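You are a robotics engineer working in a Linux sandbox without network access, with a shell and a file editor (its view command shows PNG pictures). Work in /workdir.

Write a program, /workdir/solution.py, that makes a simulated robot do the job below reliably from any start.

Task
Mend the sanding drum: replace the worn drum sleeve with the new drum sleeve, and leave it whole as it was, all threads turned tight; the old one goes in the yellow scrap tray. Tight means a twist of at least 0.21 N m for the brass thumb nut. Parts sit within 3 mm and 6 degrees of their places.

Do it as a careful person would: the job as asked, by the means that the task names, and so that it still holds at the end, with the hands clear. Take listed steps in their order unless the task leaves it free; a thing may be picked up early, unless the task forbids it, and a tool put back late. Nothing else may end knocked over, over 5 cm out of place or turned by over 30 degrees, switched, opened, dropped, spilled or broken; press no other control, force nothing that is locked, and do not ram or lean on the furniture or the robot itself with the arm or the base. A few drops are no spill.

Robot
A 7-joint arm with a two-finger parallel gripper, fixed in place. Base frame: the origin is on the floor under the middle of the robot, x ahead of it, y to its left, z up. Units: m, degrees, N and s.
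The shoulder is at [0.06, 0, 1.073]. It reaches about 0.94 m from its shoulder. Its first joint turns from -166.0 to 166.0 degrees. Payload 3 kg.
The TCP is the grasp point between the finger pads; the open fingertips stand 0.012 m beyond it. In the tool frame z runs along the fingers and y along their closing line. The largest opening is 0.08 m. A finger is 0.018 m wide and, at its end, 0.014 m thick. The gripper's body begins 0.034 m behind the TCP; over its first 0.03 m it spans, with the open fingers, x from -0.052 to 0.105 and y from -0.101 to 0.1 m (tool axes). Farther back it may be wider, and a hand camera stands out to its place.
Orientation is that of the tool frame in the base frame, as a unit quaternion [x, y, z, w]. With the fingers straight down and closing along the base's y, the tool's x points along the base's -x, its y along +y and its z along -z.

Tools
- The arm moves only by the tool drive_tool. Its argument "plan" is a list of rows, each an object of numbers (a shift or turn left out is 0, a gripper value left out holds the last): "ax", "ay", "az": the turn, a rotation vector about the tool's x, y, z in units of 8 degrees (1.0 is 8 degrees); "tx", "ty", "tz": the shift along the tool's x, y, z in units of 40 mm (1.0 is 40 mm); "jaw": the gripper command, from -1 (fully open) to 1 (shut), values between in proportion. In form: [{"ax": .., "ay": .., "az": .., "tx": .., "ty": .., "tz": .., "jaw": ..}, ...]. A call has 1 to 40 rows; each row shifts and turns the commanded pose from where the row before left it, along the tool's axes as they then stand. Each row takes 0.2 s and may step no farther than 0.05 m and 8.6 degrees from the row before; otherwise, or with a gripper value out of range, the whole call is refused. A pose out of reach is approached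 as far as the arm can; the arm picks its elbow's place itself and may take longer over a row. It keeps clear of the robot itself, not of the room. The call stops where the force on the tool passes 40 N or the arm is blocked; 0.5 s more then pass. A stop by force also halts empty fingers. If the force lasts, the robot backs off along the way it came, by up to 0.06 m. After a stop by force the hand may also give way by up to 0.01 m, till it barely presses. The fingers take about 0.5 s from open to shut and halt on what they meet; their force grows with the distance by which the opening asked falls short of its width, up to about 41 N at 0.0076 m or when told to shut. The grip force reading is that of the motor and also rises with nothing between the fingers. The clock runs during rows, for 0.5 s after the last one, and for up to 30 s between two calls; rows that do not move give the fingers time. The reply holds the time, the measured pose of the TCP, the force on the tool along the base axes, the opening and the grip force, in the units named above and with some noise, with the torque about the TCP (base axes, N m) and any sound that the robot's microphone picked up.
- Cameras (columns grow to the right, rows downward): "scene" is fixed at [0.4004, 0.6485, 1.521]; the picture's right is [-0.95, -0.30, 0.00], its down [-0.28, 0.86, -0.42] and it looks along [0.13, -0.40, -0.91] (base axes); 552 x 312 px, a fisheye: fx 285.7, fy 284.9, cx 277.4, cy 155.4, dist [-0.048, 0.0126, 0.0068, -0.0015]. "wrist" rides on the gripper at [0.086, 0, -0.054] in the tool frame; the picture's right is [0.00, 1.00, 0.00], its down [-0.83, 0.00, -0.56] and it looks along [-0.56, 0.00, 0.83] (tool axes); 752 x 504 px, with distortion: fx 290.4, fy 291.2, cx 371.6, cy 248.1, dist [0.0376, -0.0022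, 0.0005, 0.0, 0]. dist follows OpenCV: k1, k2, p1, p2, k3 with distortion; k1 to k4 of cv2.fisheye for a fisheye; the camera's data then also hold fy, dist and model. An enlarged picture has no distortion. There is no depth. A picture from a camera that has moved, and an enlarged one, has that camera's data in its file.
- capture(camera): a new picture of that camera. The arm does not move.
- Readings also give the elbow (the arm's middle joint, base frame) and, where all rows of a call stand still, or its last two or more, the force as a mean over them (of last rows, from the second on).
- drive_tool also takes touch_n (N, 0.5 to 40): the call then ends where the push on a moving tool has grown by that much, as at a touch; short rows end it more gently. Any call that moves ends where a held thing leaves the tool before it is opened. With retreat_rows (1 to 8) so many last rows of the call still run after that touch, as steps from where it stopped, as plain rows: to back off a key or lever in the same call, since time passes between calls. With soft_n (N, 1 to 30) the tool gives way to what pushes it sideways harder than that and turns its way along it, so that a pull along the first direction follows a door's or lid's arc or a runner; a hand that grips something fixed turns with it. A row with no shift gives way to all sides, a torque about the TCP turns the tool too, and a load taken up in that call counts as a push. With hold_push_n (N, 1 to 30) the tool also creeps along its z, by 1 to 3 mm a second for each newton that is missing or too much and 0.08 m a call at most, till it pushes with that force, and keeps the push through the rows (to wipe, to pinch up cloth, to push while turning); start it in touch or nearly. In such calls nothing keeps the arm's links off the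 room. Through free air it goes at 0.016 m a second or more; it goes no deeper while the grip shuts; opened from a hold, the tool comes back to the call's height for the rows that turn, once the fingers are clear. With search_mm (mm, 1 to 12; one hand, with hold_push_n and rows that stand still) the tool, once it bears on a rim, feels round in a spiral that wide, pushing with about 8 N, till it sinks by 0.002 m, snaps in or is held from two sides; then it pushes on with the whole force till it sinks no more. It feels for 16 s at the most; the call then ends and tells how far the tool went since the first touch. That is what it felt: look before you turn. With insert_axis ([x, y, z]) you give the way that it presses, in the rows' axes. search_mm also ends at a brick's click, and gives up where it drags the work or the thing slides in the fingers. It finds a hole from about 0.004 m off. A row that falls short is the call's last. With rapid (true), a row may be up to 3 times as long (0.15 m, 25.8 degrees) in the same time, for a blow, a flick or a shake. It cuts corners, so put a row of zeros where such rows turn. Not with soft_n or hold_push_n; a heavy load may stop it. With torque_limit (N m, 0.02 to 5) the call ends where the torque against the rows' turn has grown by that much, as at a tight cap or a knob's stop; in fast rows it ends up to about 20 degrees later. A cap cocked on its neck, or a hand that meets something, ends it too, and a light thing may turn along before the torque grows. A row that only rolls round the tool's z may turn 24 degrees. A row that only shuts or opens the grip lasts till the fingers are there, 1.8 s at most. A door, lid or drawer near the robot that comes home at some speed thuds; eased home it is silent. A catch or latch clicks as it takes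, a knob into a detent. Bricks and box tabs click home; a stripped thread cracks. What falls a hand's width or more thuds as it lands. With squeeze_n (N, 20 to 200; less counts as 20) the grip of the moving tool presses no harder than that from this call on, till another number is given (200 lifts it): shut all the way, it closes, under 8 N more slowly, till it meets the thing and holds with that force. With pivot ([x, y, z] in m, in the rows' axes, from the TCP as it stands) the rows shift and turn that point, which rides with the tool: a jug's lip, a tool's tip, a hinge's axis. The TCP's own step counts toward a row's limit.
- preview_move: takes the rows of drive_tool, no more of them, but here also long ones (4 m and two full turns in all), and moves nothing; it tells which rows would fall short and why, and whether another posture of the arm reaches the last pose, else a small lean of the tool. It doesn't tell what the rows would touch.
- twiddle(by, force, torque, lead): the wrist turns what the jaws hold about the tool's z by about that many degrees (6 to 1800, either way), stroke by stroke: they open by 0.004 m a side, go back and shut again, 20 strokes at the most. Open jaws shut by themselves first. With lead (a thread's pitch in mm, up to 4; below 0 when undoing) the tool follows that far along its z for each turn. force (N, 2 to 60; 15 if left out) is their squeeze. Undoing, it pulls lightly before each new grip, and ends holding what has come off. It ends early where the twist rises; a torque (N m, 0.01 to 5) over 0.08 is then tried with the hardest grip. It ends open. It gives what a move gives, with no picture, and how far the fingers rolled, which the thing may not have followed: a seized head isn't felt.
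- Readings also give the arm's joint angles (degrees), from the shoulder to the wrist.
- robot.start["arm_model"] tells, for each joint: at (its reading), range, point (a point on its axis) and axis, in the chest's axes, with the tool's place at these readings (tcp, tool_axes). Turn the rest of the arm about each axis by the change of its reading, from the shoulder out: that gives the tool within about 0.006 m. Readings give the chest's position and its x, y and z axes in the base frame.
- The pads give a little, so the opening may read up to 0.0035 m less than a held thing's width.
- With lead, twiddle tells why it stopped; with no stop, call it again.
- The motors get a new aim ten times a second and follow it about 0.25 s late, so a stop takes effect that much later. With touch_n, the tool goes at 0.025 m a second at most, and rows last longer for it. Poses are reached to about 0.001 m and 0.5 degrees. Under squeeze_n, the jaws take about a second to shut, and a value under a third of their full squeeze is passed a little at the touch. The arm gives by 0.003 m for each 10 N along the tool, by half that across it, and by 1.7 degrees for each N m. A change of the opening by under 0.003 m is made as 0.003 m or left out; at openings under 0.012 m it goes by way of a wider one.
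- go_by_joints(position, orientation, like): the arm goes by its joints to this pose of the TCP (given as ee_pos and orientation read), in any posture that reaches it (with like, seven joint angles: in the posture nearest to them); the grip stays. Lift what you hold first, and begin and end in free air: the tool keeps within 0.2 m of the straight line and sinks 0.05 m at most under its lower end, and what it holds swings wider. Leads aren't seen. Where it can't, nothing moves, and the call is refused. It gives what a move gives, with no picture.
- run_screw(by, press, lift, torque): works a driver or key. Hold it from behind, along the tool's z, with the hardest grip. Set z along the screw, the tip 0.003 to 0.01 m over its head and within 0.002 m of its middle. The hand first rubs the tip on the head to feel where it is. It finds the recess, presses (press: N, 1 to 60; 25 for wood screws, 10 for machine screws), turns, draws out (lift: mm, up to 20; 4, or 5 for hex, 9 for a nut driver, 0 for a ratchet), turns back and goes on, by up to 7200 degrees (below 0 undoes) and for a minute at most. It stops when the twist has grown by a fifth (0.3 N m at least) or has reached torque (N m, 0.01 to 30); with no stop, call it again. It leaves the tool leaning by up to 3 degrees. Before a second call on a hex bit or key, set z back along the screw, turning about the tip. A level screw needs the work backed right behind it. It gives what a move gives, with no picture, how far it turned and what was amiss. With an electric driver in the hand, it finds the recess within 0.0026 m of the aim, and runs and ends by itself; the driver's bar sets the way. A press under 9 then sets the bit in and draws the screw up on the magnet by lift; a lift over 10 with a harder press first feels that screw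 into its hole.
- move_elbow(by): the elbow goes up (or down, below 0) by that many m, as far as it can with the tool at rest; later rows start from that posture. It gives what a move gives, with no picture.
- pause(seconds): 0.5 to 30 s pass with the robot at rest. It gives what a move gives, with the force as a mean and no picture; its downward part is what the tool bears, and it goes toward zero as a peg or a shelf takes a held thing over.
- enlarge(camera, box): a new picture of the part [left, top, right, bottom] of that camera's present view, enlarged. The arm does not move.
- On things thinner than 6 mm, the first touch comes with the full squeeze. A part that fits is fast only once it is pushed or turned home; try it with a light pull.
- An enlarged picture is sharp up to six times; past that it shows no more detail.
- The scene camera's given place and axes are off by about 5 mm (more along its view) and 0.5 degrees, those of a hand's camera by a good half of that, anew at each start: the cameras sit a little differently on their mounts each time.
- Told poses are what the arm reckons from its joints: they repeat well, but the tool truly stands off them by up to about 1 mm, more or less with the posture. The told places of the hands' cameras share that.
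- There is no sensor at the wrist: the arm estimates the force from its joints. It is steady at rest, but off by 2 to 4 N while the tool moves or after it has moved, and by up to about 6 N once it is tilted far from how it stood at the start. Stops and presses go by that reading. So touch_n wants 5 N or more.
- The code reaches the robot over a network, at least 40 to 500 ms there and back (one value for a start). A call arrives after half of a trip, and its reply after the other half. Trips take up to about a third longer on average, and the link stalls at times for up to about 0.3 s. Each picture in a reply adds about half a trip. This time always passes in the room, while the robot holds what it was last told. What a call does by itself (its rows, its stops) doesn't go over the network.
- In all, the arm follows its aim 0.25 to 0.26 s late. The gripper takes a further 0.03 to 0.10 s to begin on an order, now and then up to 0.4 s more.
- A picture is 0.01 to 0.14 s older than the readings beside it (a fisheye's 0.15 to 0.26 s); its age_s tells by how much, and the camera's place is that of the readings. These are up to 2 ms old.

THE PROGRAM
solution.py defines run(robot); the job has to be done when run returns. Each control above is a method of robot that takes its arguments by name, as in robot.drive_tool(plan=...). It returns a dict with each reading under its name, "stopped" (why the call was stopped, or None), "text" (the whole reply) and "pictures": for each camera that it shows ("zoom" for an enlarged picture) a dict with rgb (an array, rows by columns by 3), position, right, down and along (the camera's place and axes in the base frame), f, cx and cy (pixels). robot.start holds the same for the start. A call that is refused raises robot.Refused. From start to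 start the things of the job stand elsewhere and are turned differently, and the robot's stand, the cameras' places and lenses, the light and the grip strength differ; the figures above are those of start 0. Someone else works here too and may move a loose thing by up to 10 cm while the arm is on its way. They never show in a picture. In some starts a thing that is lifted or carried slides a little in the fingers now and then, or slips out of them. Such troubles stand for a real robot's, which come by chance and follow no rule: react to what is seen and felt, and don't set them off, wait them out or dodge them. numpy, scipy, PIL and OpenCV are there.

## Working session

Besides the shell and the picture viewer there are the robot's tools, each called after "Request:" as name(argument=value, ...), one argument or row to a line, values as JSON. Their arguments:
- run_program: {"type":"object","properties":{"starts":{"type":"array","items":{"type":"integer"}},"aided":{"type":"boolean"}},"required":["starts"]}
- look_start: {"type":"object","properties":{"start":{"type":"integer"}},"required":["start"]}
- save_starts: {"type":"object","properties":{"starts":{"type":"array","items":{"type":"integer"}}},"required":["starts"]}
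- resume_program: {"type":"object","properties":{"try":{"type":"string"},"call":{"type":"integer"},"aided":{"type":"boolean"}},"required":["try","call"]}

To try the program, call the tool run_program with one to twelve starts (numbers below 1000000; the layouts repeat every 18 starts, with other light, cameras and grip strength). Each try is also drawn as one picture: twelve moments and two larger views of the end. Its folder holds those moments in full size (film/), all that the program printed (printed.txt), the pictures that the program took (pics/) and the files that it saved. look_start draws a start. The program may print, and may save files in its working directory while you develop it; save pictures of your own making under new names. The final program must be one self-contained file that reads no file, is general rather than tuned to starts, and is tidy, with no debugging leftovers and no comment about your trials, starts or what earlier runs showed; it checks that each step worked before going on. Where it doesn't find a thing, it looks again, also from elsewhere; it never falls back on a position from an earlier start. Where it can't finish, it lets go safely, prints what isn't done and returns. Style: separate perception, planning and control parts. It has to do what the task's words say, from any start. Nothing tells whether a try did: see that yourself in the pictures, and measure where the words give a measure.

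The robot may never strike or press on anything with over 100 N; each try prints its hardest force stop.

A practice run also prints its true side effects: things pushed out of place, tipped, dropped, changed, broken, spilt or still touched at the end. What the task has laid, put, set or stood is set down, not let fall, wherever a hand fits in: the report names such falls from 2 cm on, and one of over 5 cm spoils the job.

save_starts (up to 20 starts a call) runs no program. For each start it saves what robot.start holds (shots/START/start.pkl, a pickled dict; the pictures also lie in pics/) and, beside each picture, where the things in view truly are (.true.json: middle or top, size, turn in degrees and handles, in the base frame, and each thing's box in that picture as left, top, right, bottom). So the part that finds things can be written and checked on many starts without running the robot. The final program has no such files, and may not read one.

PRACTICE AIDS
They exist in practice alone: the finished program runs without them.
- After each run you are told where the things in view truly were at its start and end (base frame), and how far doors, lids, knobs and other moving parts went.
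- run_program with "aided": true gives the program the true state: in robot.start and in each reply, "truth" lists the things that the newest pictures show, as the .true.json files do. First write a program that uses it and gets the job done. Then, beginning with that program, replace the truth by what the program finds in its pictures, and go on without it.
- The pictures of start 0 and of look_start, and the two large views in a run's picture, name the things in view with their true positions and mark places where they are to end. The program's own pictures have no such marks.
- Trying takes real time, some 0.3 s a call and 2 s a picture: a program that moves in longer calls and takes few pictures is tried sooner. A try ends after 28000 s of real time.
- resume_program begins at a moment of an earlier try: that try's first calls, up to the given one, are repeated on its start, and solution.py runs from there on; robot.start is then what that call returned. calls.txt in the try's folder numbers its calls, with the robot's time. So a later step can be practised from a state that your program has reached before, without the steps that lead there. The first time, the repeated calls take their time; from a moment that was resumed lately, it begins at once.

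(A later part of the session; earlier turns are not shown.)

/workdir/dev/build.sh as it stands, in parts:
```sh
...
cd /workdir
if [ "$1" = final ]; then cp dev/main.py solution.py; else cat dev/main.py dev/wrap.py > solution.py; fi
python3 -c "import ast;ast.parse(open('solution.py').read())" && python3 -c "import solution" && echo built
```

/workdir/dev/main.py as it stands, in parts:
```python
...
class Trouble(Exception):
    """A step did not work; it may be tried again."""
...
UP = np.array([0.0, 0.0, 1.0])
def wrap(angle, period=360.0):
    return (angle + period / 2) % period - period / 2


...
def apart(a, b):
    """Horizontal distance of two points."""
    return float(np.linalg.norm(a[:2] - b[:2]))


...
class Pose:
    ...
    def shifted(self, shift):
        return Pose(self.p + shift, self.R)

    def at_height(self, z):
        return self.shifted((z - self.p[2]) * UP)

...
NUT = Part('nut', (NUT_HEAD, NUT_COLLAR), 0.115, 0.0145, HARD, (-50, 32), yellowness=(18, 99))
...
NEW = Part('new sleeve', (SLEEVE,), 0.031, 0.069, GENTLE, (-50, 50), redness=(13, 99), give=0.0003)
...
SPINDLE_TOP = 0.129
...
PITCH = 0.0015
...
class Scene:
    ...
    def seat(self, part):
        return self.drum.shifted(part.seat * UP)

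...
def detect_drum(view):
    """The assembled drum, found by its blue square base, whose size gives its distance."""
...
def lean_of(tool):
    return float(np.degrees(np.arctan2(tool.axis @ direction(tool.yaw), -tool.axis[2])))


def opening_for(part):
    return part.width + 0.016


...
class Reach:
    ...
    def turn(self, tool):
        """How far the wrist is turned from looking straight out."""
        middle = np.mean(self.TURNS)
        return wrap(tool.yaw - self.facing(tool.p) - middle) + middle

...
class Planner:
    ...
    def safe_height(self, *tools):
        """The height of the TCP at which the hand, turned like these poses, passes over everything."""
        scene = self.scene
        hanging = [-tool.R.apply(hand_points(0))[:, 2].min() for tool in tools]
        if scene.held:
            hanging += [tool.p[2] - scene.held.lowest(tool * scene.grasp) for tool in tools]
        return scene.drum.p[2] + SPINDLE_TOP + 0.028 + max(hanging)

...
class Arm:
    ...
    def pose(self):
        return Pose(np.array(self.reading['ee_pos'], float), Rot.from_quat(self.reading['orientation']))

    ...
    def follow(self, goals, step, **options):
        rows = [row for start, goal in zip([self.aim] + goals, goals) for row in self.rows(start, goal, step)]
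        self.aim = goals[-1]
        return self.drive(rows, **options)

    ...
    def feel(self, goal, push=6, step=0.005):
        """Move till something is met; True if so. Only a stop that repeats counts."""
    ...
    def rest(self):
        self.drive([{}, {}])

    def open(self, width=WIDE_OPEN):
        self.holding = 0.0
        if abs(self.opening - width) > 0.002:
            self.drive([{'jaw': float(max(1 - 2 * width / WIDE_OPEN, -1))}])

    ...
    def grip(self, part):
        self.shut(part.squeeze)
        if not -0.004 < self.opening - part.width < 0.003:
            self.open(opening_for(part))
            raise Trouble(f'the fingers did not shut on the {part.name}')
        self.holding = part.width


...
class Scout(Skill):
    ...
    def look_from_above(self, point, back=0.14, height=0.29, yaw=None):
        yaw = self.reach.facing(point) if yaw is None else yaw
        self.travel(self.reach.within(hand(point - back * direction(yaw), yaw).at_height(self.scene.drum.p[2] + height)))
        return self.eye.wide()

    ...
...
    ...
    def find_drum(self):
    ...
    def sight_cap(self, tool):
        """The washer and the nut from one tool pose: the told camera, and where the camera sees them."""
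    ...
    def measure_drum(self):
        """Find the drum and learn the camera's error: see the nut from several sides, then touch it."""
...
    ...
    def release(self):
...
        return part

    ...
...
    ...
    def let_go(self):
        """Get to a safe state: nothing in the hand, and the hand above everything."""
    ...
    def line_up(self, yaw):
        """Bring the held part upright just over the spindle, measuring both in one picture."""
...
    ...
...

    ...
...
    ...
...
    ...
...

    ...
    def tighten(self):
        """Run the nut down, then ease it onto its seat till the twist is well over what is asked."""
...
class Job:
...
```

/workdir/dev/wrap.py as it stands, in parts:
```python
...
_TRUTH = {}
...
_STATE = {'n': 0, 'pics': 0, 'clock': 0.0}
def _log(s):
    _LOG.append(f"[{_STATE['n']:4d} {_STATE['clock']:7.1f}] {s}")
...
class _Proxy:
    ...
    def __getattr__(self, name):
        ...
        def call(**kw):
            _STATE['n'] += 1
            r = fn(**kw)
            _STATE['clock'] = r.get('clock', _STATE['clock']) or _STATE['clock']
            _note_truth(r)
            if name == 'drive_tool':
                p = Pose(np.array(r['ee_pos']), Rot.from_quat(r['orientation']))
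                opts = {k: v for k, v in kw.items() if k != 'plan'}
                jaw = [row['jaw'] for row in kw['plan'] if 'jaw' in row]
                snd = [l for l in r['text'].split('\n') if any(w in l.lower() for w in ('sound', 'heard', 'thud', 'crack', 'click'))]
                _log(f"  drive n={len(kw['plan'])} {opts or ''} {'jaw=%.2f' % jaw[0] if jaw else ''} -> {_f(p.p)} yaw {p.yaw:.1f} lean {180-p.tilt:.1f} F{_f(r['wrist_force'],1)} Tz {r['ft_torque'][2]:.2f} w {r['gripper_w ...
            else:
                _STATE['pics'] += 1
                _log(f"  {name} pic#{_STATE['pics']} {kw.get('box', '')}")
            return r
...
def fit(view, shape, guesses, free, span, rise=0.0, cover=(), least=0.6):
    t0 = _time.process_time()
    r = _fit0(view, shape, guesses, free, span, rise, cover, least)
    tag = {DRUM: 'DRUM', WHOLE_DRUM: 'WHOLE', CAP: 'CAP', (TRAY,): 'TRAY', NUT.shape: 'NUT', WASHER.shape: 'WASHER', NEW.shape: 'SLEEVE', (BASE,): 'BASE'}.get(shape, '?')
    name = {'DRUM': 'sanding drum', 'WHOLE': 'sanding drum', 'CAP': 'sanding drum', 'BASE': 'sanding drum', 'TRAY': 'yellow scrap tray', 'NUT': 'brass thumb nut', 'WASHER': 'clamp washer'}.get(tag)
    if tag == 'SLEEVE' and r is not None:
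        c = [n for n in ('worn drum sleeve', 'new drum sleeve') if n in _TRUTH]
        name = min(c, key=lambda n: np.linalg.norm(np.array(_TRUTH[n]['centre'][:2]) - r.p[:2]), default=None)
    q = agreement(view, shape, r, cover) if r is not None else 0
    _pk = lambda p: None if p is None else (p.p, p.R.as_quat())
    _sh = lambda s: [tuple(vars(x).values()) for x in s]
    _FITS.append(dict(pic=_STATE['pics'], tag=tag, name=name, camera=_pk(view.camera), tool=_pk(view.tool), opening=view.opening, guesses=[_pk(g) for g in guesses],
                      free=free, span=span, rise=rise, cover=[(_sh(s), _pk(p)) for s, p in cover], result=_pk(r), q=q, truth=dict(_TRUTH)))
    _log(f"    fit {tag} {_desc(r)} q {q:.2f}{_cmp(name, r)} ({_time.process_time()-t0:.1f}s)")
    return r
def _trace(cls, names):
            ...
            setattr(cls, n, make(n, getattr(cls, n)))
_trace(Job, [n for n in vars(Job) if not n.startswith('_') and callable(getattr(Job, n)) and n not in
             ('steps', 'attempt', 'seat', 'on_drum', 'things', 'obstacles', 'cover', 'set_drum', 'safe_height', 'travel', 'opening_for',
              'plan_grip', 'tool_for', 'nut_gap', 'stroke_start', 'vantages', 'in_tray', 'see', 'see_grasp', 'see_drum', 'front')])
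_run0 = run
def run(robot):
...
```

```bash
        for x, y in ((0, -0.25), (-0.25, 0), (0.25, 0), (-0.25, -0.25), (0.25, -0.25)):
            yield self.look_from_above(self.scene.board.apply(np.array([x, y, 0])), 0.08, 0.24)

    def scan(self):
        """Wide pictures all round the robot, from above anything on the bench."""
        arm, shoulder = self.arm, self.reach.shoulder
        yield self.eye.wide()
        now = self.reach.facing(arm.pose.p)
        arm.move(arm.aim.at_height(max(arm.aim.p[2], shoulder[2])))
        for yaw in sorted(range(-100, 101, 40), key=lambda y: abs(y - 20)):
            arc = np.linspace(now, yaw, int(abs(yaw - now) / 25) + 2)[1:]
            arm.move(*[hand(shoulder + 0.42 * direction(a), a, 10) for a in arc])
            now = yaw
            yield self.eye.wide()

    def find_drum(self):
        for view in self.scan():
            self.scene.drum = detect_drum(view) or self.scene.drum
            closer = self.scene.drum and detect_drum(self.look_from_above(self.scene.drum.p, 0.08, 0.28))
            self.scene.drum = closer
            if closer:
                return
        raise Trouble('the drum is not to be seen')

    def sight_cap(self, tool):
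        """The washer and the nut from one tool pose: the told camera, and where the camera sees them."""
        scene = self.scene
        self.travel(tool)
        view = self.eye.close([(CAP, scene.drum)], 0.02)
        cap = fit(view, CAP, [scene.drum, scene.drum.turned(15)], SHIFT + SPIN, 0.02, 0.015)
        if cap is None:
            raise Trouble('the nut is not where the drum was seen')
        scene.drum = Pose(cap.p, scene.drum.R)
        return view.told, view.camera.local(scene.over_drum(NUT.seat + NUT.height))

    def touch_top(self, point):
        """The height of the top near a point, felt with shut fingers."""
        arm = self.arm
        arm.move(hand(point + 0.03 * UP, self.ahead))
        arm.shut()
        if not arm.feel(arm.aim.shifted(-0.035 * UP), push=5, step=0.002):
            raise Trouble('the nut was not felt')
        height = arm.pose.p[2] - FINGERTIP
        arm.move(hand(point + 0.06 * UP, self.ahead))
        arm.open()
        return height

    def measure_drum(self):
        """Find the drum and learn the camera's error: see the nut from several sides, then touch it."""
        scene, top = self.scene, NUT.seat + NUT.height
        self.find_drum()
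        sightings = [self.sight_cap(hand(scene.over_drum(top + height), self.ahead + turn))
                     for height, turn in ((0.09, 0), (0.035, -70), (0.035, 10), (0.035, 110))]
        _, point, misfit = solve_mount(sightings, scene.drum.p[2] + top)
        if misfit > 0.001:
            raise Trouble('the views of the nut do not agree')
        self.eye.mount, point, _ = solve_mount(sightings, self.touch_top(point))
        scene.drum = Pose(point - top * UP, scene.drum.R)
        along = scene.drum.yaw + 90 * round(wrap(self.ahead - 90 - scene.drum.yaw) / 90)
        scene.board = upright(scene.over_drum(-BOARD.high), along)
        scene.where = {part: scene.seat(part) for part in (WORN, WASHER, NUT)}

    def survey(self):
        self.overview = self.look_from_above(self.scene.drum.p, 0.17, 0.3)
        if not self.see_tray(self.overview):
            self.find_tray()
        self.search(NEW, [self.overview])

    def see_tray(self, view):
        found = detect_tray(view, self.scene.drum.p[2], self.scene.cover(view), self.scene.tray)
        self.scene.tray = found or self.scene.tray
        return found is not None

    def find_tray(self):
        if not any(self.see_tray(view) for view in self.vantages((self.scene.tray or self.scene.drum).p)):
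            raise Trouble('the scrap tray is not to be seen')

    def see_drum(self, view):
        """Bring the drum's pose up to date from a close picture; False if it is not there."""
        guesses = [self.scene.drum.turned(angle) for angle in (0, 5, -5, 11, -11)]
        found = fit(view, DRUM, guesses, LEVEL + SPIN, 0.006, 0, self.scene.cover(view), least=0.5)
        if found is not None:
            self.scene.move_drum(found)
        return found is not None

    def see_base(self, view):
        """Notice from a wide picture if the drum has been moved; False if it is not shown."""
        scene = self.scene
        found = detect_base(view, scene.drum, scene.cover(view)[len(scene.things()):])
        if found is not None and (apart(found.p, scene.drum.p) > 0.003 or abs(wrap(found.yaw - scene.drum.yaw)) > 3):
            scene.move_drum(found)
        return found is not None

    def refind_drum(self):
        if not any(self.see_base(view) for view in self.vantages(self.scene.drum.p)):
            raise Trouble('the drum is not to be seen')

    def see(self, part, span=0.012, rise=0.006):
        """Bring a part's pose up to date from a close picture; if it is not there, it counts as lost."""
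        scene = self.scene
        guess = scene.where[part]
        view = self.eye.close([(part.shape, guess)], span + 0.004)
        found = fit_part(view, part, guess, span, rise, scene.cover(view, part), None if guess.tilt < 0.1 else (12,))
        if found is None:
            scene.lose(part)
        else:
            scene.where[part] = part.stood_up(found) if found.tilt < 3 else found
        return found is not None

    def see_grasp(self, view=None):
        """Measure how the held part sits in the fingers."""
        scene, part = self.scene, self.scene.held
        view = view or self.eye.close([(part.shape, self.arm.pose * scene.grasp)])
        found = fit_part(view, part, view.tool * scene.grasp, 0.008, 0.008, tips=(12, 30), held=True)
        if found is None:
            self.arm.rest()
            raise Trouble(f'the {part.name} does not sit well in the fingers')
        scene.grasp = view.tool.inv() * found

    def confirm(self, part, guess):
        """Look closely from two sides at what seems to be a part; True if it is."""
        scene, views = self.scene, []
        for tool in self.planner.viewpoints(part.middle(guess)):
            self.travel(tool)
            views.append(self.eye.close([(part.shape, guess)], 0.02))
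        pose = recognise(views, part, guess, [scene.cover(view, part) for view in views])
        if pose is None or not scene.plausible(part, pose):
            return False
        scene.where[part] = part.stood_up(pose) if pose.tilt < 3 else pose
        return True

    def search(self, part, views=()):
        """Find a part, however it lies, beginning where it was last seen."""
        scene = self.scene
        scene.lose(part)
        for view in chain(views, self.vantages(scene.last_seen.get(part, scene.drum.p))):
            self.see_base(view)
            for guess in detect_part(view, part, scene.places(part), scene.cover(view, part)):
                if scene.plausible(part, guess, 0.01) and self.confirm(part, guess):
                    return
        raise Trouble(f'the {part.name} is not to be seen')

    def locate(self, part):
        if part not in self.scene.where:
            self.search(part)

    def seated(self, part):
        """Look whether a part sits in its place on the drum."""
        scene = self.scene
        self.travel(hand(scene.over_drum(SPINDLE_TOP + 0.045), self.ahead))
        view = self.eye.close([(DRUM, scene.drum)], 0.006)
        self.see_drum(view)
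        seat = scene.seat(part)
        found = fit_part(view, part, seat, 0.004, 0.006, scene.cover(view, part), tips=())
        if found is None:
            scene.lose(part)
            return False
        scene.where[part] = part.stood_up(found) if found.tilt < 3 else found
        return apart(part.middle(found), seat.p) < 0.002 and abs(found.p[2] - seat.p[2]) < 0.0015 and found.tilt < 3


class Handler(Skill):
    """Takes parts and puts them down."""

    def __init__(self, scout):
        super().__init__(scout.arm, scout.eye, scout.scene, scout.planner)
        self.scout = scout

    def above(self, part, tool):
        """The tool pose raised till the fingers are clear of the part."""
        top = part.highest(self.scene.where[part])
        if self.scene.on_spindle(part):
            top = max(top, self.scene.drum.p[2] + SPINDLE_TOP)
        return tool.at_height(top + FINGERTIP + 0.022)

    def choose_grip(self, part, least_lean):
        for choice in self.planner.grips(part, least_lean)[:30]:
            tool = self.planner.grip_on(part, *choice)[0]
            if self.arm.can_follow(self.planner.route(self.arm.aim, tool) + [tool]):
                return choice
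        raise Trouble(f'the {part.name} is out of reach')

    def approach(self, part, least_lean):
        """Bring the open hand over a part and see that the part is there; gives the grip's yaw and lean."""
        scene = self.scene
        self.arm.open(opening_for(part))
        for _ in range(4):
            self.scout.locate(part)
            before = scene.where[part]
            choice = self.choose_grip(part, least_lean)
            self.travel(self.above(part, self.planner.grip_on(part, *choice)[0]), guarded=True)
            if self.scout.see(part):
                now = scene.where[part]
                if np.linalg.norm(now.p - before.p) < 0.008 and angle_between(now.axis, before.axis) < 8:
                    return choice
        raise Trouble(f'the {part.name} is not to be found')

    def pick(self, part, least_lean):
        choice = self.approach(part, least_lean)
        tool, _ = self.planner.grip_on(part, *choice)
        self.arm.move(self.above(part, tool))
        if self.arm.feel(tool.shifted(0.003 * UP)) and self.arm.pose.p[2] > tool.p[2] + 0.005:
            raise Trouble(f'the fingers met something at the {part.name}')
        self.arm.settle(tool)
        self.arm.grip(part)
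        self.lift(part, self.arm.pose.inv() * tool * self.planner.grip_on(part, *choice)[1])

    def lift(self, part, grasp):
        """Lift the gripped part off what bears it."""
        scene = self.scene
        rise = 0.012
        if scene.on_spindle(part):
            rise = max(scene.drum.p[2] + SPINDLE_TOP + 0.008 - scene.where[part].p[2], rise)
        scene.lose(part)
        scene.held, scene.grasp = part, grasp
        if self.arm.feel(self.arm.aim.shifted(rise * UP), push=8):
            raise Trouble(f'the {part.name} does not come free')

    def take(self, part, least_lean=0):
        """Get a part into the hand, upright. One that has fallen over is first stood up on the bench."""
        for _ in range(5):
            self.pick(part, least_lean)
            if (self.arm.pose * self.scene.grasp).tilt < 6 and -15 < upright_lean(self.scene.grasp) < 35:
                return
            self.park()
        raise Trouble(f'the {part.name} cannot be stood up')

    def release(self):
        scene, part = self.scene, self.scene.held
        scene.where[part] = self.arm.pose * scene.grasp
        scene.held = None
        self.arm.open(opening_for(part))
        return part

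    def withdraw(self, part):
        self.arm.move(self.above(part, self.arm.aim), step=0.015)

    def set_down(self, spot, yaw, look=True):
        """Put the held part down at a spot, feeling for the ground."""
        scene, planner = self.scene, self.planner

        def over(height):
            return planner.carrying(spot + height * UP, yaw, resting_lean(scene.held, scene.grasp))

        self.travel(over(0.025))
        if look:
            self.scout.see_grasp()
        self.arm.move(over(0.018), step=0.01)
        if not self.arm.feel(over(-0.015), push=5, step=0.003):
            raise Trouble('no ground was felt')
        part = self.release()
        self.withdraw(part)
        return part

    def park(self, look=True):
        """Put the held part on a free spot of the bench, and see how it has come to rest."""
        scene, planner = self.scene, self.planner
        lean = resting_lean(scene.held, scene.grasp)
        for spot, yaw in planner.parking(self.scout.overview)[:30]:
            tool = planner.carrying(spot, yaw, lean)
            if self.arm.can_follow(planner.route(self.arm.aim, tool) + [tool]):
                self.scout.see(self.set_down(spot, yaw, look))
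                return
        raise Trouble('no free spot is in reach')

    def let_go(self):
        """Get to a safe state: nothing in the hand, and the hand above everything."""
        arm, scene = self.arm, self.scene
        try:
            if scene.held and arm.holding:
                below = arm.pose * scene.grasp
                if apart(below.p, scene.drum.p) < 0.008 and below.p[2] < scene.drum.p[2] + SPINDLE_TOP - 0.002:
                    arm.feel(arm.aim.shifted((scene.seat(scene.held).p[2] - below.p[2]) * UP))
                    self.release()
                else:
                    self.park(look=False)
        except Trouble as trouble:
            print(f'  trouble: {trouble}')
        if scene.held and not arm.holding:
            scene.last_seen[scene.held] = arm.pose.p
            scene.held = None
        if not scene.held:
            arm.open(max(arm.opening + 0.012, 0.05) if arm.opening < 0.05 else WIDE_OPEN - 0.008)
        if scene.drum is not None:
            arm.follow([arm.aim.at_height(max(arm.aim.p[2], self.planner.safe_height(arm.aim)))], 0.015)

    def line_up(self, yaw):
        """Bring the held part upright just over the spindle, measuring both in one picture."""
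        arm, scene, part = self.arm, self.scene, self.scene.held

        def over(height):
            return self.planner.carrying(scene.over_drum(height), yaw)

        for _ in range(4):
            before = scene.drum
            self.travel(over(SPINDLE_TOP + 0.028))
            view = self.eye.close([(DRUM, scene.drum), (part.shape, arm.pose * scene.grasp)], 0.006)
            self.scout.see_grasp(view)
            if not self.scout.see_drum(view):
                self.scout.refind_drum()
            elif apart(before.p, scene.drum.p) < 0.003 and (view.tool * scene.grasp).tilt < 3:
                break
        else:
            raise Trouble('the drum is not to be found')
        entry = CORE.high + 0.002 if part.tall else SPINDLE_TOP
        arm.move(over(entry + 0.008), step=0.01)
        self.scout.see_grasp()
        arm.settle(over(entry + 0.003))

    def lower_on(self, depth, yaw):
        """Lower the held part over the spindle till its underside is at a height over the drum's."""
        arm, scene, part = self.arm, self.scene, self.scene.held

        def is_down():
            self.scout.see_grasp()
            return (arm.pose * scene.grasp).p[2] - scene.drum.p[2] < depth + 0.0025

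        for _ in range(3):
            self.line_up(yaw)
            arm.feel(self.planner.carrying(scene.over_drum(depth - 0.004), yaw), push=14 if part.tall else 6, step=0.003)
            if is_down():
                return
            arm.feel_round()
            if is_down():
                return
            arm.move(arm.aim.shifted((scene.drum.p[2] + SPINDLE_TOP + 0.01 - part.lowest(arm.pose * scene.grasp)) * UP), step=0.01)
        raise Trouble(f'the {part.name} does not go on')


class Fitter(Skill):
    """Turns the nut by hand, half a turn at a time."""
    STROKE = 180.0
    HOLD = 0.017           # of the TCP over the nut's underside, which keeps the fingertips off the washer
    TIGHT = 0.21

    def __init__(self, scout):
        super().__init__(scout.arm, scout.eye, scout.scene, scout.planner)
        self.scout = scout

    def gap(self):
        return self.scene.where[NUT].p[2] - self.scene.seat(NUT).p[2]

    def stroke_start(self, sense):
        """Where a stroke begins, so that it stays in the middle of the wrist's range."""
        return self.ahead + 35 - sense * self.STROKE / 2

    def grip(self, sense):
        """Wind the open hand back, look at the nut, and grip it."""
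        arm, scene = self.arm, self.scene

        def grip_pose():
            return hand(scene.where[NUT].p + self.HOLD * UP, self.stroke_start(sense))

        arm.open(opening_for(NUT))
        if np.linalg.norm(arm.pose.p - grip_pose().p) > 0.005 or abs(lean_of(arm.pose)) > 2:
            self.travel(grip_pose().shifted(0.03 * UP))
            if not self.scout.see(NUT):
                raise Trouble('the nut is not where it was')
            arm.move(grip_pose().shifted(0.02 * UP))
            if arm.feel(grip_pose()):
                raise Trouble('the fingers met something at the nut')
        else:
            back = self.reach.turn(grip_pose()) - self.reach.turn(arm.aim)
            if abs(back) > 1:
                arm.roll(back)
        if not self.scout.see(NUT, 0.003, 0.002):
            raise Trouble('the nut is not to be seen between the fingers')
        scene.move_drum(Pose(np.append(scene.where[NUT].p[:2], scene.drum.p[2]), scene.drum.R), keep=NUT)
        off = arm.pose.inv() * grip_pose()
        if np.linalg.norm(off.p) > 0.001 or np.degrees(off.R.magnitude()) > 2:
            arm.settle(grip_pose())
        arm.grip(NUT)

    def turn(self, angle, **options):
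        """Turn the gripped nut, following its thread; gives how far it went."""
        arm, scene = self.arm, self.scene
        before = self.reach.turn(arm.pose)
        arm.roll(angle, shift=angle / 360 * PITCH * UP if abs(angle) > 60 else None, **options)
        turned = self.reach.turn(arm.pose) - before
        scene.where[NUT] = scene.where[NUT].turned(turned).shifted(turned / 360 * PITCH * UP)
        return abs(turned)

    def press(self, depth):
        """Lean on the gripped nut with the arm's own give, about 3 N for each mm."""
        self.arm.move(self.arm.aim.shifted(-depth * UP))

    def undo(self):
        """Turn the nut till it has stopped rising; ends gripping it."""
        gaps = []
        for _ in range(30):
            self.grip(+1)
            gaps.append(self.gap())
            if len(gaps) > 2 and gaps[-1] - gaps[-3] < PITCH / 2.5:
                if gaps[-1] < 0.004:
                    break
                self.turn(45)
                return
            if gaps[-1] < 0.0007:
                self.press(0.002)
                self.turn(50, rate=5)
                self.press(-0.002)
                self.turn(self.STROKE - 50)
            else:
                self.turn(self.STROKE)
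        raise Trouble('the nut does not come undone')

    def start(self):
        """Turn the nut, pressing lightly, till the thread draws it down."""
        for _ in range(7):
            self.grip(-1)
            if self.gap() < THREAD_START - NUT.seat - PITCH:
                return
            self.press(0.001)
            self.turn(-self.STROKE, rate=15, torque_limit=0.4)
        raise Trouble('the nut does not take its thread')

    def tighten(self):
        """Run the nut down, then ease it onto its seat till the twist is well over what is asked."""
        for _ in range(20):
            if not self.arm.holding:
                self.grip(-1)
            free_run = min((self.gap() - 0.0005) / PITCH * 360, self.STROKE)
            if free_run > 60:
                self.turn(-free_run, torque_limit=0.4)
            elif self.ease_home():
                return
            self.arm.open(opening_for(NUT))
        raise Trouble('the nut does not get tight')

    def ease_home(self):
        """One slow stroke, pressing the loose drum onto the board; True if the nut bore the twist wanted."""
        arm = self.arm
        self.press(0.0025)
        idle, room, nudges = arm.twist, self.STROKE, 0
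        while room > 3 and nudges < 22:
            if nudges == 0 and arm.twist - idle < 0.15:
                wanted = min(room, 45)
                turned = self.turn(-wanted, rate=3, torque_limit=0.25)
                nudges += turned < wanted - 2
            else:
                turned = self.turn(-3)
                nudges = nudges + 1 if nudges < 6 or arm.twist - idle > 0.12 else 0
            room -= max(turned, 3)
            if arm.twist - idle > 1.8 * self.TIGHT:
                arm.rest()
                loaded = arm.twist
                arm.open(opening_for(NUT))
                arm.rest()
                return loaded - arm.twist > 1.35 * self.TIGHT
        return False


# ======================================================================= the job

class Job:
    ATTEMPTS = 6

    def __init__(self, robot):
        self.arm, self.scene = Arm(robot), Scene()
        self.planner = Planner(self.scene, robot.start)
        self.scout = Scout(self.arm, Eye(robot, self.arm), self.scene, self.planner)
        self.handler, self.fitter = Handler(self.scout), Fitter(self.scout)

    def steps(self):
        return [('find and measure the drum', self.scout.measure_drum),
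                ('find the tray and the new sleeve', self.scout.survey),
                ('take the nut off', self.remove_nut),
                ('take the washer off', self.remove_washer),
                ('put the worn sleeve in the scrap tray', self.scrap),
                ('fit the new sleeve', lambda: self.fit_on(NEW)),
                ('fit the washer', lambda: self.fit_on(WASHER)),
                ('screw the nut on tight', self.fit_nut),
                ('check the result', self.inspect)]

    def attempt(self, step):
        """Try a step till it works; False if it does not."""
        for _ in range(self.ATTEMPTS):
            try:
                step()
                return True
            except Trouble as trouble:
                print(f'  trouble: {trouble}')
                self.handler.let_go()
        return False

    def is_parked(self, part):
        """Whether a part stands upright, well away from the drum."""
        self.scout.locate(part)
        pose = self.scene.where[part]
        return pose.tilt < 6 and apart(pose.p, self.scene.drum.p) > 0.12

    def remove_nut(self):
        self.scout.locate(NUT)
        if self.scene.on_spindle(NUT) and self.fitter.gap() < SPINDLE_TOP - NUT.seat - 0.002:
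            self.fitter.undo()
            self.handler.lift(NUT, self.arm.pose.inv() * self.scene.where[NUT])
            self.handler.park()
        self.put_aside(NUT)

    def remove_washer(self):
        self.put_aside(WASHER)

    def put_aside(self, part):
        for _ in range(4):
            if self.is_parked(part):
                return
            self.handler.pick(part, 0)
            self.handler.park()
        raise Trouble(f'the {part.name} does not stay where it is put')

    def scrap(self):
        scene, scout, planner = self.scene, self.scout, self.planner
        scout.locate(WORN)
        if scene.in_tray(WORN):
            return
        self.handler.take(WORN, round(lean_of(planner.drop_off(range(0, 31, 5)))))
        for _ in range(3):
            before, tool = scene.tray, planner.drop_off([upright_lean(scene.grasp)])
            over = tool.shifted(0.03 * direction(tool.yaw)).at_height(planner.safe_height(tool))
            scout.travel(planner.reach.within(over))
            if not scout.see_tray(scout.eye.wide()):
                scout.find_tray()
            elif apart(scene.tray.p, before.p) < 0.015:
                break
        else:
            raise Trouble('the scrap tray is not to be found')
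        scout.see_grasp()
        floor = scene.tray.p + TRAY_FLOOR * UP
        wanted = planner.carrying(floor, tool.yaw)
        self.handler.set_down(floor + planner.reach.within(wanted).p - wanted.p, tool.yaw)
        if not (scout.see(WORN) and scene.in_tray(WORN)):
            raise Trouble('the worn sleeve is not in the tray')

    def fit_on(self, part):
        self.scout.locate(part)
        if self.scene.on_spindle(part) and self.scout.seated(part):
            return
        self.handler.take(part)
        self.handler.lower_on(part.seat, self.scout.ahead)
        self.handler.withdraw(self.handler.release())
        if not self.scout.seated(part):
            raise Trouble(f'the {part.name} does not sit in its place')

    def fit_nut(self):
        scene = self.scene
        self.scout.locate(NUT)
        if not (scene.on_spindle(NUT) and self.fitter.gap() < THREAD_START - NUT.seat + 0.002):
            self.handler.take(NUT)
            self.handler.lower_on(THREAD_START, self.scout.ahead)
            self.handler.release()
            scene.where[NUT] = NUT.stood_up(scene.where[NUT])
        self.fitter.start()
        self.fitter.tighten()
        self.handler.withdraw(NUT)
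        if not self.scout.seated(NUT):
            raise Trouble('the nut does not sit on the washer')

    def inspect(self):
        """Draw the hand back, and see that the worn sleeve is still in the tray."""
        scene, scout = self.scene, self.scout
        if WORN in scene.where:
            if not scout.see_tray(scout.look_from_above(scene.tray.p, 0.08, 0.24)):
                scout.find_tray()
            scout.see(WORN)
        self.scrap()
        scout.look_from_above(scene.drum.p, 0.17, 0.3)


def run(robot):
    job = Job(robot)
    steps = job.steps()
    for number, (name, step) in enumerate(steps):
        print(name)
        try:
            done = job.attempt(step)
        except robot.Refused as refusal:
            print(f'  refused: {refusal}')
            job.handler.let_go()
            done = False
        if not done:
            print('Not done: ' + '; '.join(name for name, _ in steps[number:]) + '.')
            return
    print('Done: the new sleeve is on, the nut is tight and the worn sleeve is in the scrap tray.')
EOF
cat dev/p1.py dev/p2.py > dev/main.py; rm dev/p1.py dev/p2.py
python3 - <<'EOF'
s=open('/workdir/dev/main.py').read()
old=s[s.index('    def plausible(self, part, pose):'):s.index('    def move_drum(')]
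new='''    def plausible(self, part, pose, slack=0.005):
        """Whether something would bear the part at this pose, and nothing else is there."""
        middle, lowest = part.middle(pose), part.lowest(pose) - self.drum.p[2]
        off_axis = apart(middle, self.drum.p)
        if off_axis < 0.03:
            return part.seat - slack < lowest < SPINDLE_TOP + slack
        taken = any(np.linalg.norm(other.middle(p) - middle) < 0.02 for other, p in self.where.items())
        return not taken and -BOARD.high - slack < lowest < (BASE.high if off_axis < 0.1 else TRAY_FLOOR) + slack

'''
s=s.replace(old,new).replace("scene.plausible(part, guess, 0.01)","scene.plausible(part, guess, 0.02)")
open('/workdir/dev/main.py','w').write(s)
EOF
python3 -c "
import sys; sys.path.insert(0,'dev'); import main"; wc -l dev/main.py
```

```text
1658 dev/main.py
```

```bash
cd /workdir; python3 - <<'EOF'
s=open('dev/main.py').read()
def swap(a,b,new):
    global s
    i=s.index(a); j=s.index(b,i)
    s=s[:i]+new+s[j:]
swap("    def find_drum(self):","    def sight_cap(",'''    def find_drum(self):
        scene = self.scene
        for view in self.scan():
            scene.drum = detect_drum(view)
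            if scene.drum:
                scene.drum = detect_drum(self.look_from_above(scene.drum.p, 0.08, 0.28))
            if scene.drum:
                return
        raise Trouble('the drum is not to be seen')

''')
swap("    def let_go(self):","    def line_up(",'''    def let_go(self):
        """Get to a safe state: nothing in the hand, and the hand above everything."""
        arm, scene = self.arm, self.scene
        part = scene.held or NUT
        try:
            if scene.held and arm.holding:
                below = arm.pose * scene.grasp
                if apart(below.p, scene.drum.p) < 0.008 and below.p[2] < scene.drum.p[2] + SPINDLE_TOP - 0.002:
                    arm.feel(arm.aim.shifted((scene.seat(part).p[2] - below.p[2]) * UP))
                    self.release()
                else:
                    self.park(look=False)
        except Trouble as trouble:
            print(f'  trouble: {trouble}')
        if scene.held and not arm.holding:
            scene.last_seen[part], scene.held = arm.pose.p, None
        if not scene.held:
            arm.open(max(arm.opening, opening_for(part)))
        if scene.drum:
            arm.follow([arm.aim.at_height(max(arm.aim.p[2], self.planner.safe_height(arm.aim)))], 0.015)

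''')
swap("    def tighten(self):","# ======================================================================= the job",'''    def tighten(self):
        """Run the nut down, then ease it onto its seat till the twist is well over what is asked."""
        near = False
        for _ in range(20):
            if not self.arm.holding:
                self.grip(-1)
            free_run = min((self.gap() - 0.0005) / PITCH * 360, self.STROKE)
            if free_run > 60 and not near:
                near = self.turn(-free_run, torque_limit=0.4) < free_run - 5
            elif self.ease_home():
                return
            self.arm.open(opening_for(NUT))
        raise Trouble('the nut does not get tight')

    def ease_home(self):
        """One slow stroke, pressing the loose drum onto the board; True if the nut bore the twist wanted."""
        arm = self.arm
        self.press(0.0025)
        idle, room = arm.twist, self.STROKE
        while room > 3:
            if arm.twist - idle < 0.12:
                room -= max(self.turn(-min(room, 45), rate=3, torque_limit=0.25), 3)
            else:
                room -= max(self.turn(-3), 3)
            if arm.twist - idle > 1.8 * self.TIGHT:
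                arm.rest()
            if arm.twist - idle > 1.8 * self.TIGHT:
                loaded = arm.twist
                arm.open(opening_for(NUT))
                arm.rest()
                return loaded - arm.twist > 1.35 * self.TIGHT
        return False


''')
open('dev/main.py','w').write(s)

w=open('dev/wrap.py').read()
i=w.index('_trace(Job,'); j=w.index('_run0 = run')
w=w[:i]+'''for _c in (Job, Scout, Handler, Fitter):
    _trace(_c, [n for n in vars(_c) if not n.startswith('_') and callable(getattr(_c, n)) and n not in
                ('steps', 'attempt', 'above', 'gap', 'stroke_start', 'vantages', 'scan', 'see_grasp', 'see_drum', 'locate', 'turn', 'press', 'withdraw',
                 'look_from_above', 'release', 'is_parked')])
'''+w[j:]
w=w.replace("NUT.shape: 'NUT',","NUT.shape: 'NUT', NUT.squeezed_shape: 'NUT', NEW.squeezed_shape: 'SLEEVE',")
w=w.replace('''            else:
                _STATE['pics'] += 1''','''            elif name == 'preview_move':
                _log('  preview ' + r['text'][:150])
            else:
                _STATE['pics'] += 1''')
w=w.replace("{'STOP ' + str(r['stopped'])[11:60] if r['stopped'] else ''} {snd or ''}\")","{'STOP ' + str(r['stopped'])[11:60] if r['stopped'] else ''} {snd or ''}\" + (' TEXT ' + r['text'][:300].replace('\\n', ' | ') if 'search_mm' in kw else ''))")
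w=w.replace("lean {180-p.tilt:.1f}","lean {lean_of(p):.1f}")
open('dev/wrap.py','w').write(w)
EOF
cat > dev/x2.py <<'EOF'


def run(robot):
    job = Job(robot)
    arm, f, scout = job.arm, job.fitter, job.scout
    scout.measure_drum()
    def yaws(tag):
        robot.enlarge(camera='wrist', box=[200, 50, 550, 450])
        s = f"{tag}: nut {_TRUTH['brass thumb nut']['yaw']} drum {_TRUTH['sanding drum']['yaw']} {_TRUTH['sanding drum']['centre']}"
        _log(s); print(s)
    for k, back in enumerate((100, 112, 124, 135)):
        f.grip(+1)
        yaws('before undo')
        f.press(0.002)
        tw = []
        for _ in range(14):
            f.turn(3); tw.append(round(arm.twist, 2))
        print('undo twists', tw)
        f.press(-0.002)
        f.turn(back)
        yaws('undone')
        arm.open(opening_for(NUT))
        f.tighten()
        yaws('tight')
EOF
cat dev/main.py dev/x2.py dev/wrap.py > solution.py; python3 -c "import solution"
```

```text
(no output)
```

Request:
run_program(
  starts=[3,12],
  aided=true,
)

```text
start 3: the program ran to its end; ended at 574 s after 439 calls; force stops 0; side effects: drum nut is still touched; picture: runs/017_start3/film.png
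truly, at the start (base frame, m): new drum sleeve middle [0.59, 0.443, 0.794], turned 86.0 degrees; clamp washer middle [0.499, 0.527, 0.867], turned -45.0 degrees; brass thumb nut middle [0.499, 0.527, 0.88], turned -45.0 degrees; worn drum sleeve middle [0.499, 0.527, 0.825], turned -45.0 degrees; yellow scrap tray top [0.347, 0.679, 0.761], turned -45.0 degrees; sanding drum middle [0.499, 0.527, 0.821], turned -45.0 degrees; yellow scrap tray middle [0.347, 0.679, 0.774], turned -45.0 degrees; sanding drum kit board middle [0.499, 0.527, 0.748], turned -45.0 degrees
truly, at the end (base frame, m): new drum sleeve middle [0.59, 0.443, 0.794], turned 86.0 degrees; clamp washer middle [0.493, 0.511, 0.867], turned 31.0 degrees; brass thumb nut middle [0.493, 0.511, 0.88], turned 8.0 degrees; worn drum sleeve middle [0.493, 0.511, 0.825], turned 32.0 degrees; yellow scrap tray top [0.347, 0.679, 0.761], turned -45.0 degrees; sanding drum middle [0.493, 0.511, 0.821], turned 32.0 degrees; sanding drum kit board middle [0.499, 0.527, 0.748], turned -45.0 degrees; yellow scrap tray middle [0.347, 0.679, 0.774], turned -45.0 degrees; sanding drum leaflet middle [0.597, 0.761, 0.873], turned -42.0 degrees
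before undo: nut -45.0 drum -45.0 [0.499, 0.527, 0.821]
undo twists [0.07, -0.01, -0.02, -0.04, -0.13, -0.08, -0.08, -0.1, -0.13, -0.06, -0.03, 0.04, 0.03, 0.03]
undone: nut -130.0 drum -45.0 [0.499, 0.527, 0.821]
tight: nut -72.0 drum -55.0 [0.498, 0.527, 0.821]
before undo: nut -72.0 drum -55.0 [0.498, 0.527, 0.821]
undo twists [0.66, 0.68, 0.27, 0.17, 0.2, -0.02, -0.0, -0.05, 0.03, 0.01, -0.05, -0.04, -0.13, -0.01]
undone: nut 81.0 drum -55.0 [0.498, 0.526, 0.821]
tight: nut -109.0 drum -91.0 [0.496, 0.526, 0.821]
before undo: nut -109.0 drum -91.0 [0.496, 0.526, 0.821]
undo twists [-0.26, -0.33, 0.36, 0.71, 0.27, 0.44, 0.23, 0.17, 0.12, 0.04, -0.01, 0.05, -0.06, -0.09]
undone: nut 48.0 drum -91.0 [0.496, 0.526, 0.821]
tight: nut -120.0 drum -102.0 [0.495, 0.525, 0.821]
before undo: nut -120.0 drum -102.0 [0.495, 0.525, 0.821]
undo twists [0.64, 0.49, 0.48, 0.41, 0.42, 0.3, 0.26, 0.16, 0.02, -0.0, -0.17, -0.09, -0.15, -0.01]
undone: nut 16.0 drum -102.0 [0.495, 0.525, 0.821]
Traceback (most recent call last):
  File "solution.py", line 1775, in run
    _run0(_Proxy(robot))
    ~~~~~^^^^^^^^^^^^^^^
  File "solution.py", line 1680, in run
    f.tighten()
    ~~~~~~~~~^^
  File "solution.py", line 1758, in g
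    r = f(self, *a, **k)
  File "solution.py", line 1502, in tighten
    elif self.ease_home():
         ~~~~~~~~~~~~~~^^
  File "solution.py", line 1758, in g
    r = f(self, *a, **k)
  File "solution.py", line 1514, in ease_home
    room -= max(self.turn(-min(room, 45), rate=3, torque_limit=0.25), 3)
                ~~~~~~~~~^^^^^^^^^^^^^^^^^^^^^^^^^^^^^^^^^^^^^^^^^^^
  File "solution.py", line 1454, in turn
    arm.roll(angle, shift=angle / 360 * PITCH * UP if abs(angle) > 60 else None, **options)
    ~~~~~~~~^^^^^^^^^^^^^^^^^^^^^^^^^^^^^^^^^^^^^^^^^^^^^^^^^^^^^^^^^^^^^^^^^^^^^^^^^^^^^^^
  File "solution.py", line 1017, in roll
    return bool(self.drive(rows, **options))
                ~~~~~~~~~~^^^^^^^^^^^^^^^^^
  File "solution.py", line 947, in drive
    raise Trouble('the part has slipped out of the fingers')
<run_path>.Trouble: the part has slipped out of the fingers

calls 439 pics 37 clock 573.8

start 12: the program ran to its end; ended at 729 s after 572 calls; force stops 0; side effects: drum nut is still touched; picture: runs/017_start12/film.png
truly, at the start (base frame, m): new drum sleeve middle [0.556, 0.564, 0.794], turned 18.0 degrees; clamp washer middle [0.428, 0.668, 0.867], turned -45.0 degrees; brass thumb nut middle [0.428, 0.668, 0.88], turned -45.0 degrees; worn drum sleeve middle [0.428, 0.668, 0.825], turned -45.0 degrees; yellow scrap tray top [0.276, 0.82, 0.761], turned -45.0 degrees
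truly, at the end (base frame, m): clamp washer middle [0.42, 0.693, 0.867], turned -101.0 degrees; brass thumb nut middle [0.42, 0.693, 0.88], turned -134.0 degrees; worn drum sleeve middle [0.42, 0.693, 0.825], turned -102.0 degrees; yellow scrap tray top [0.276, 0.82, 0.761], turned -45.0 degrees; sanding drum middle [0.42, 0.693, 0.821], turned -101.0 degrees; sanding drum kit board middle [0.428, 0.668, 0.748], turned -45.0 degrees; yellow scrap tray middle [0.276, 0.82, 0.774], turned -45.0 degrees; sanding drum leaflet middle [0.588, 0.888, 0.873], turned -33.0 degrees
before undo: nut -45.0 drum -45.0 [0.428, 0.668, 0.821]
undo twists [0.05, -0.01, -0.03, -0.07, -0.1, -0.16, -0.13, -0.17, -0.15, -0.08, -0.08, 0.02, 0.02, -0.08]
undone: nut 96.0 drum -45.0 [0.428, 0.668, 0.821]
Traceback (most recent call last):
  File "solution.py", line 1775, in run
    _run0(_Proxy(robot))
    ~~~~~^^^^^^^^^^^^^^^
  File "solution.py", line 1680, in run
    f.tighten()
    ~~~~~~~~~^^
  File "solution.py", line 1758, in g
    r = f(self, *a, **k)
  File "solution.py", line 1502, in tighten
    elif self.ease_home():
         ~~~~~~~~~~~~~~^^
  File "solution.py", line 1758, in g
    r = f(self, *a, **k)
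  File "solution.py", line 1514, in ease_home
    room -= max(self.turn(-min(room, 45), rate=3, torque_limit=0.25), 3)
                ~~~~~~~~~^^^^^^^^^^^^^^^^^^^^^^^^^^^^^^^^^^^^^^^^^^^
  File "solution.py", line 1454, in turn
    arm.roll(angle, shift=angle / 360 * PITCH * UP if abs(angle) > 60 else None, **options)
    ~~~~~~~~^^^^^^^^^^^^^^^^^^^^^^^^^^^^^^^^^^^^^^^^^^^^^^^^^^^^^^^^^^^^^^^^^^^^^^^^^^^^^^^
  File "solution.py", line 1017, in roll
    return bool(self.drive(rows, **options))
                ~~~~~~~~~~^^^^^^^^^^^^^^^^^
  File "solution.py", line 947, in drive
    raise Trouble('the part has slipped out of the fingers')
<run_path>.Trouble: the part has slipped out of the fingers

calls 572 pics 33 clock 728.4
```

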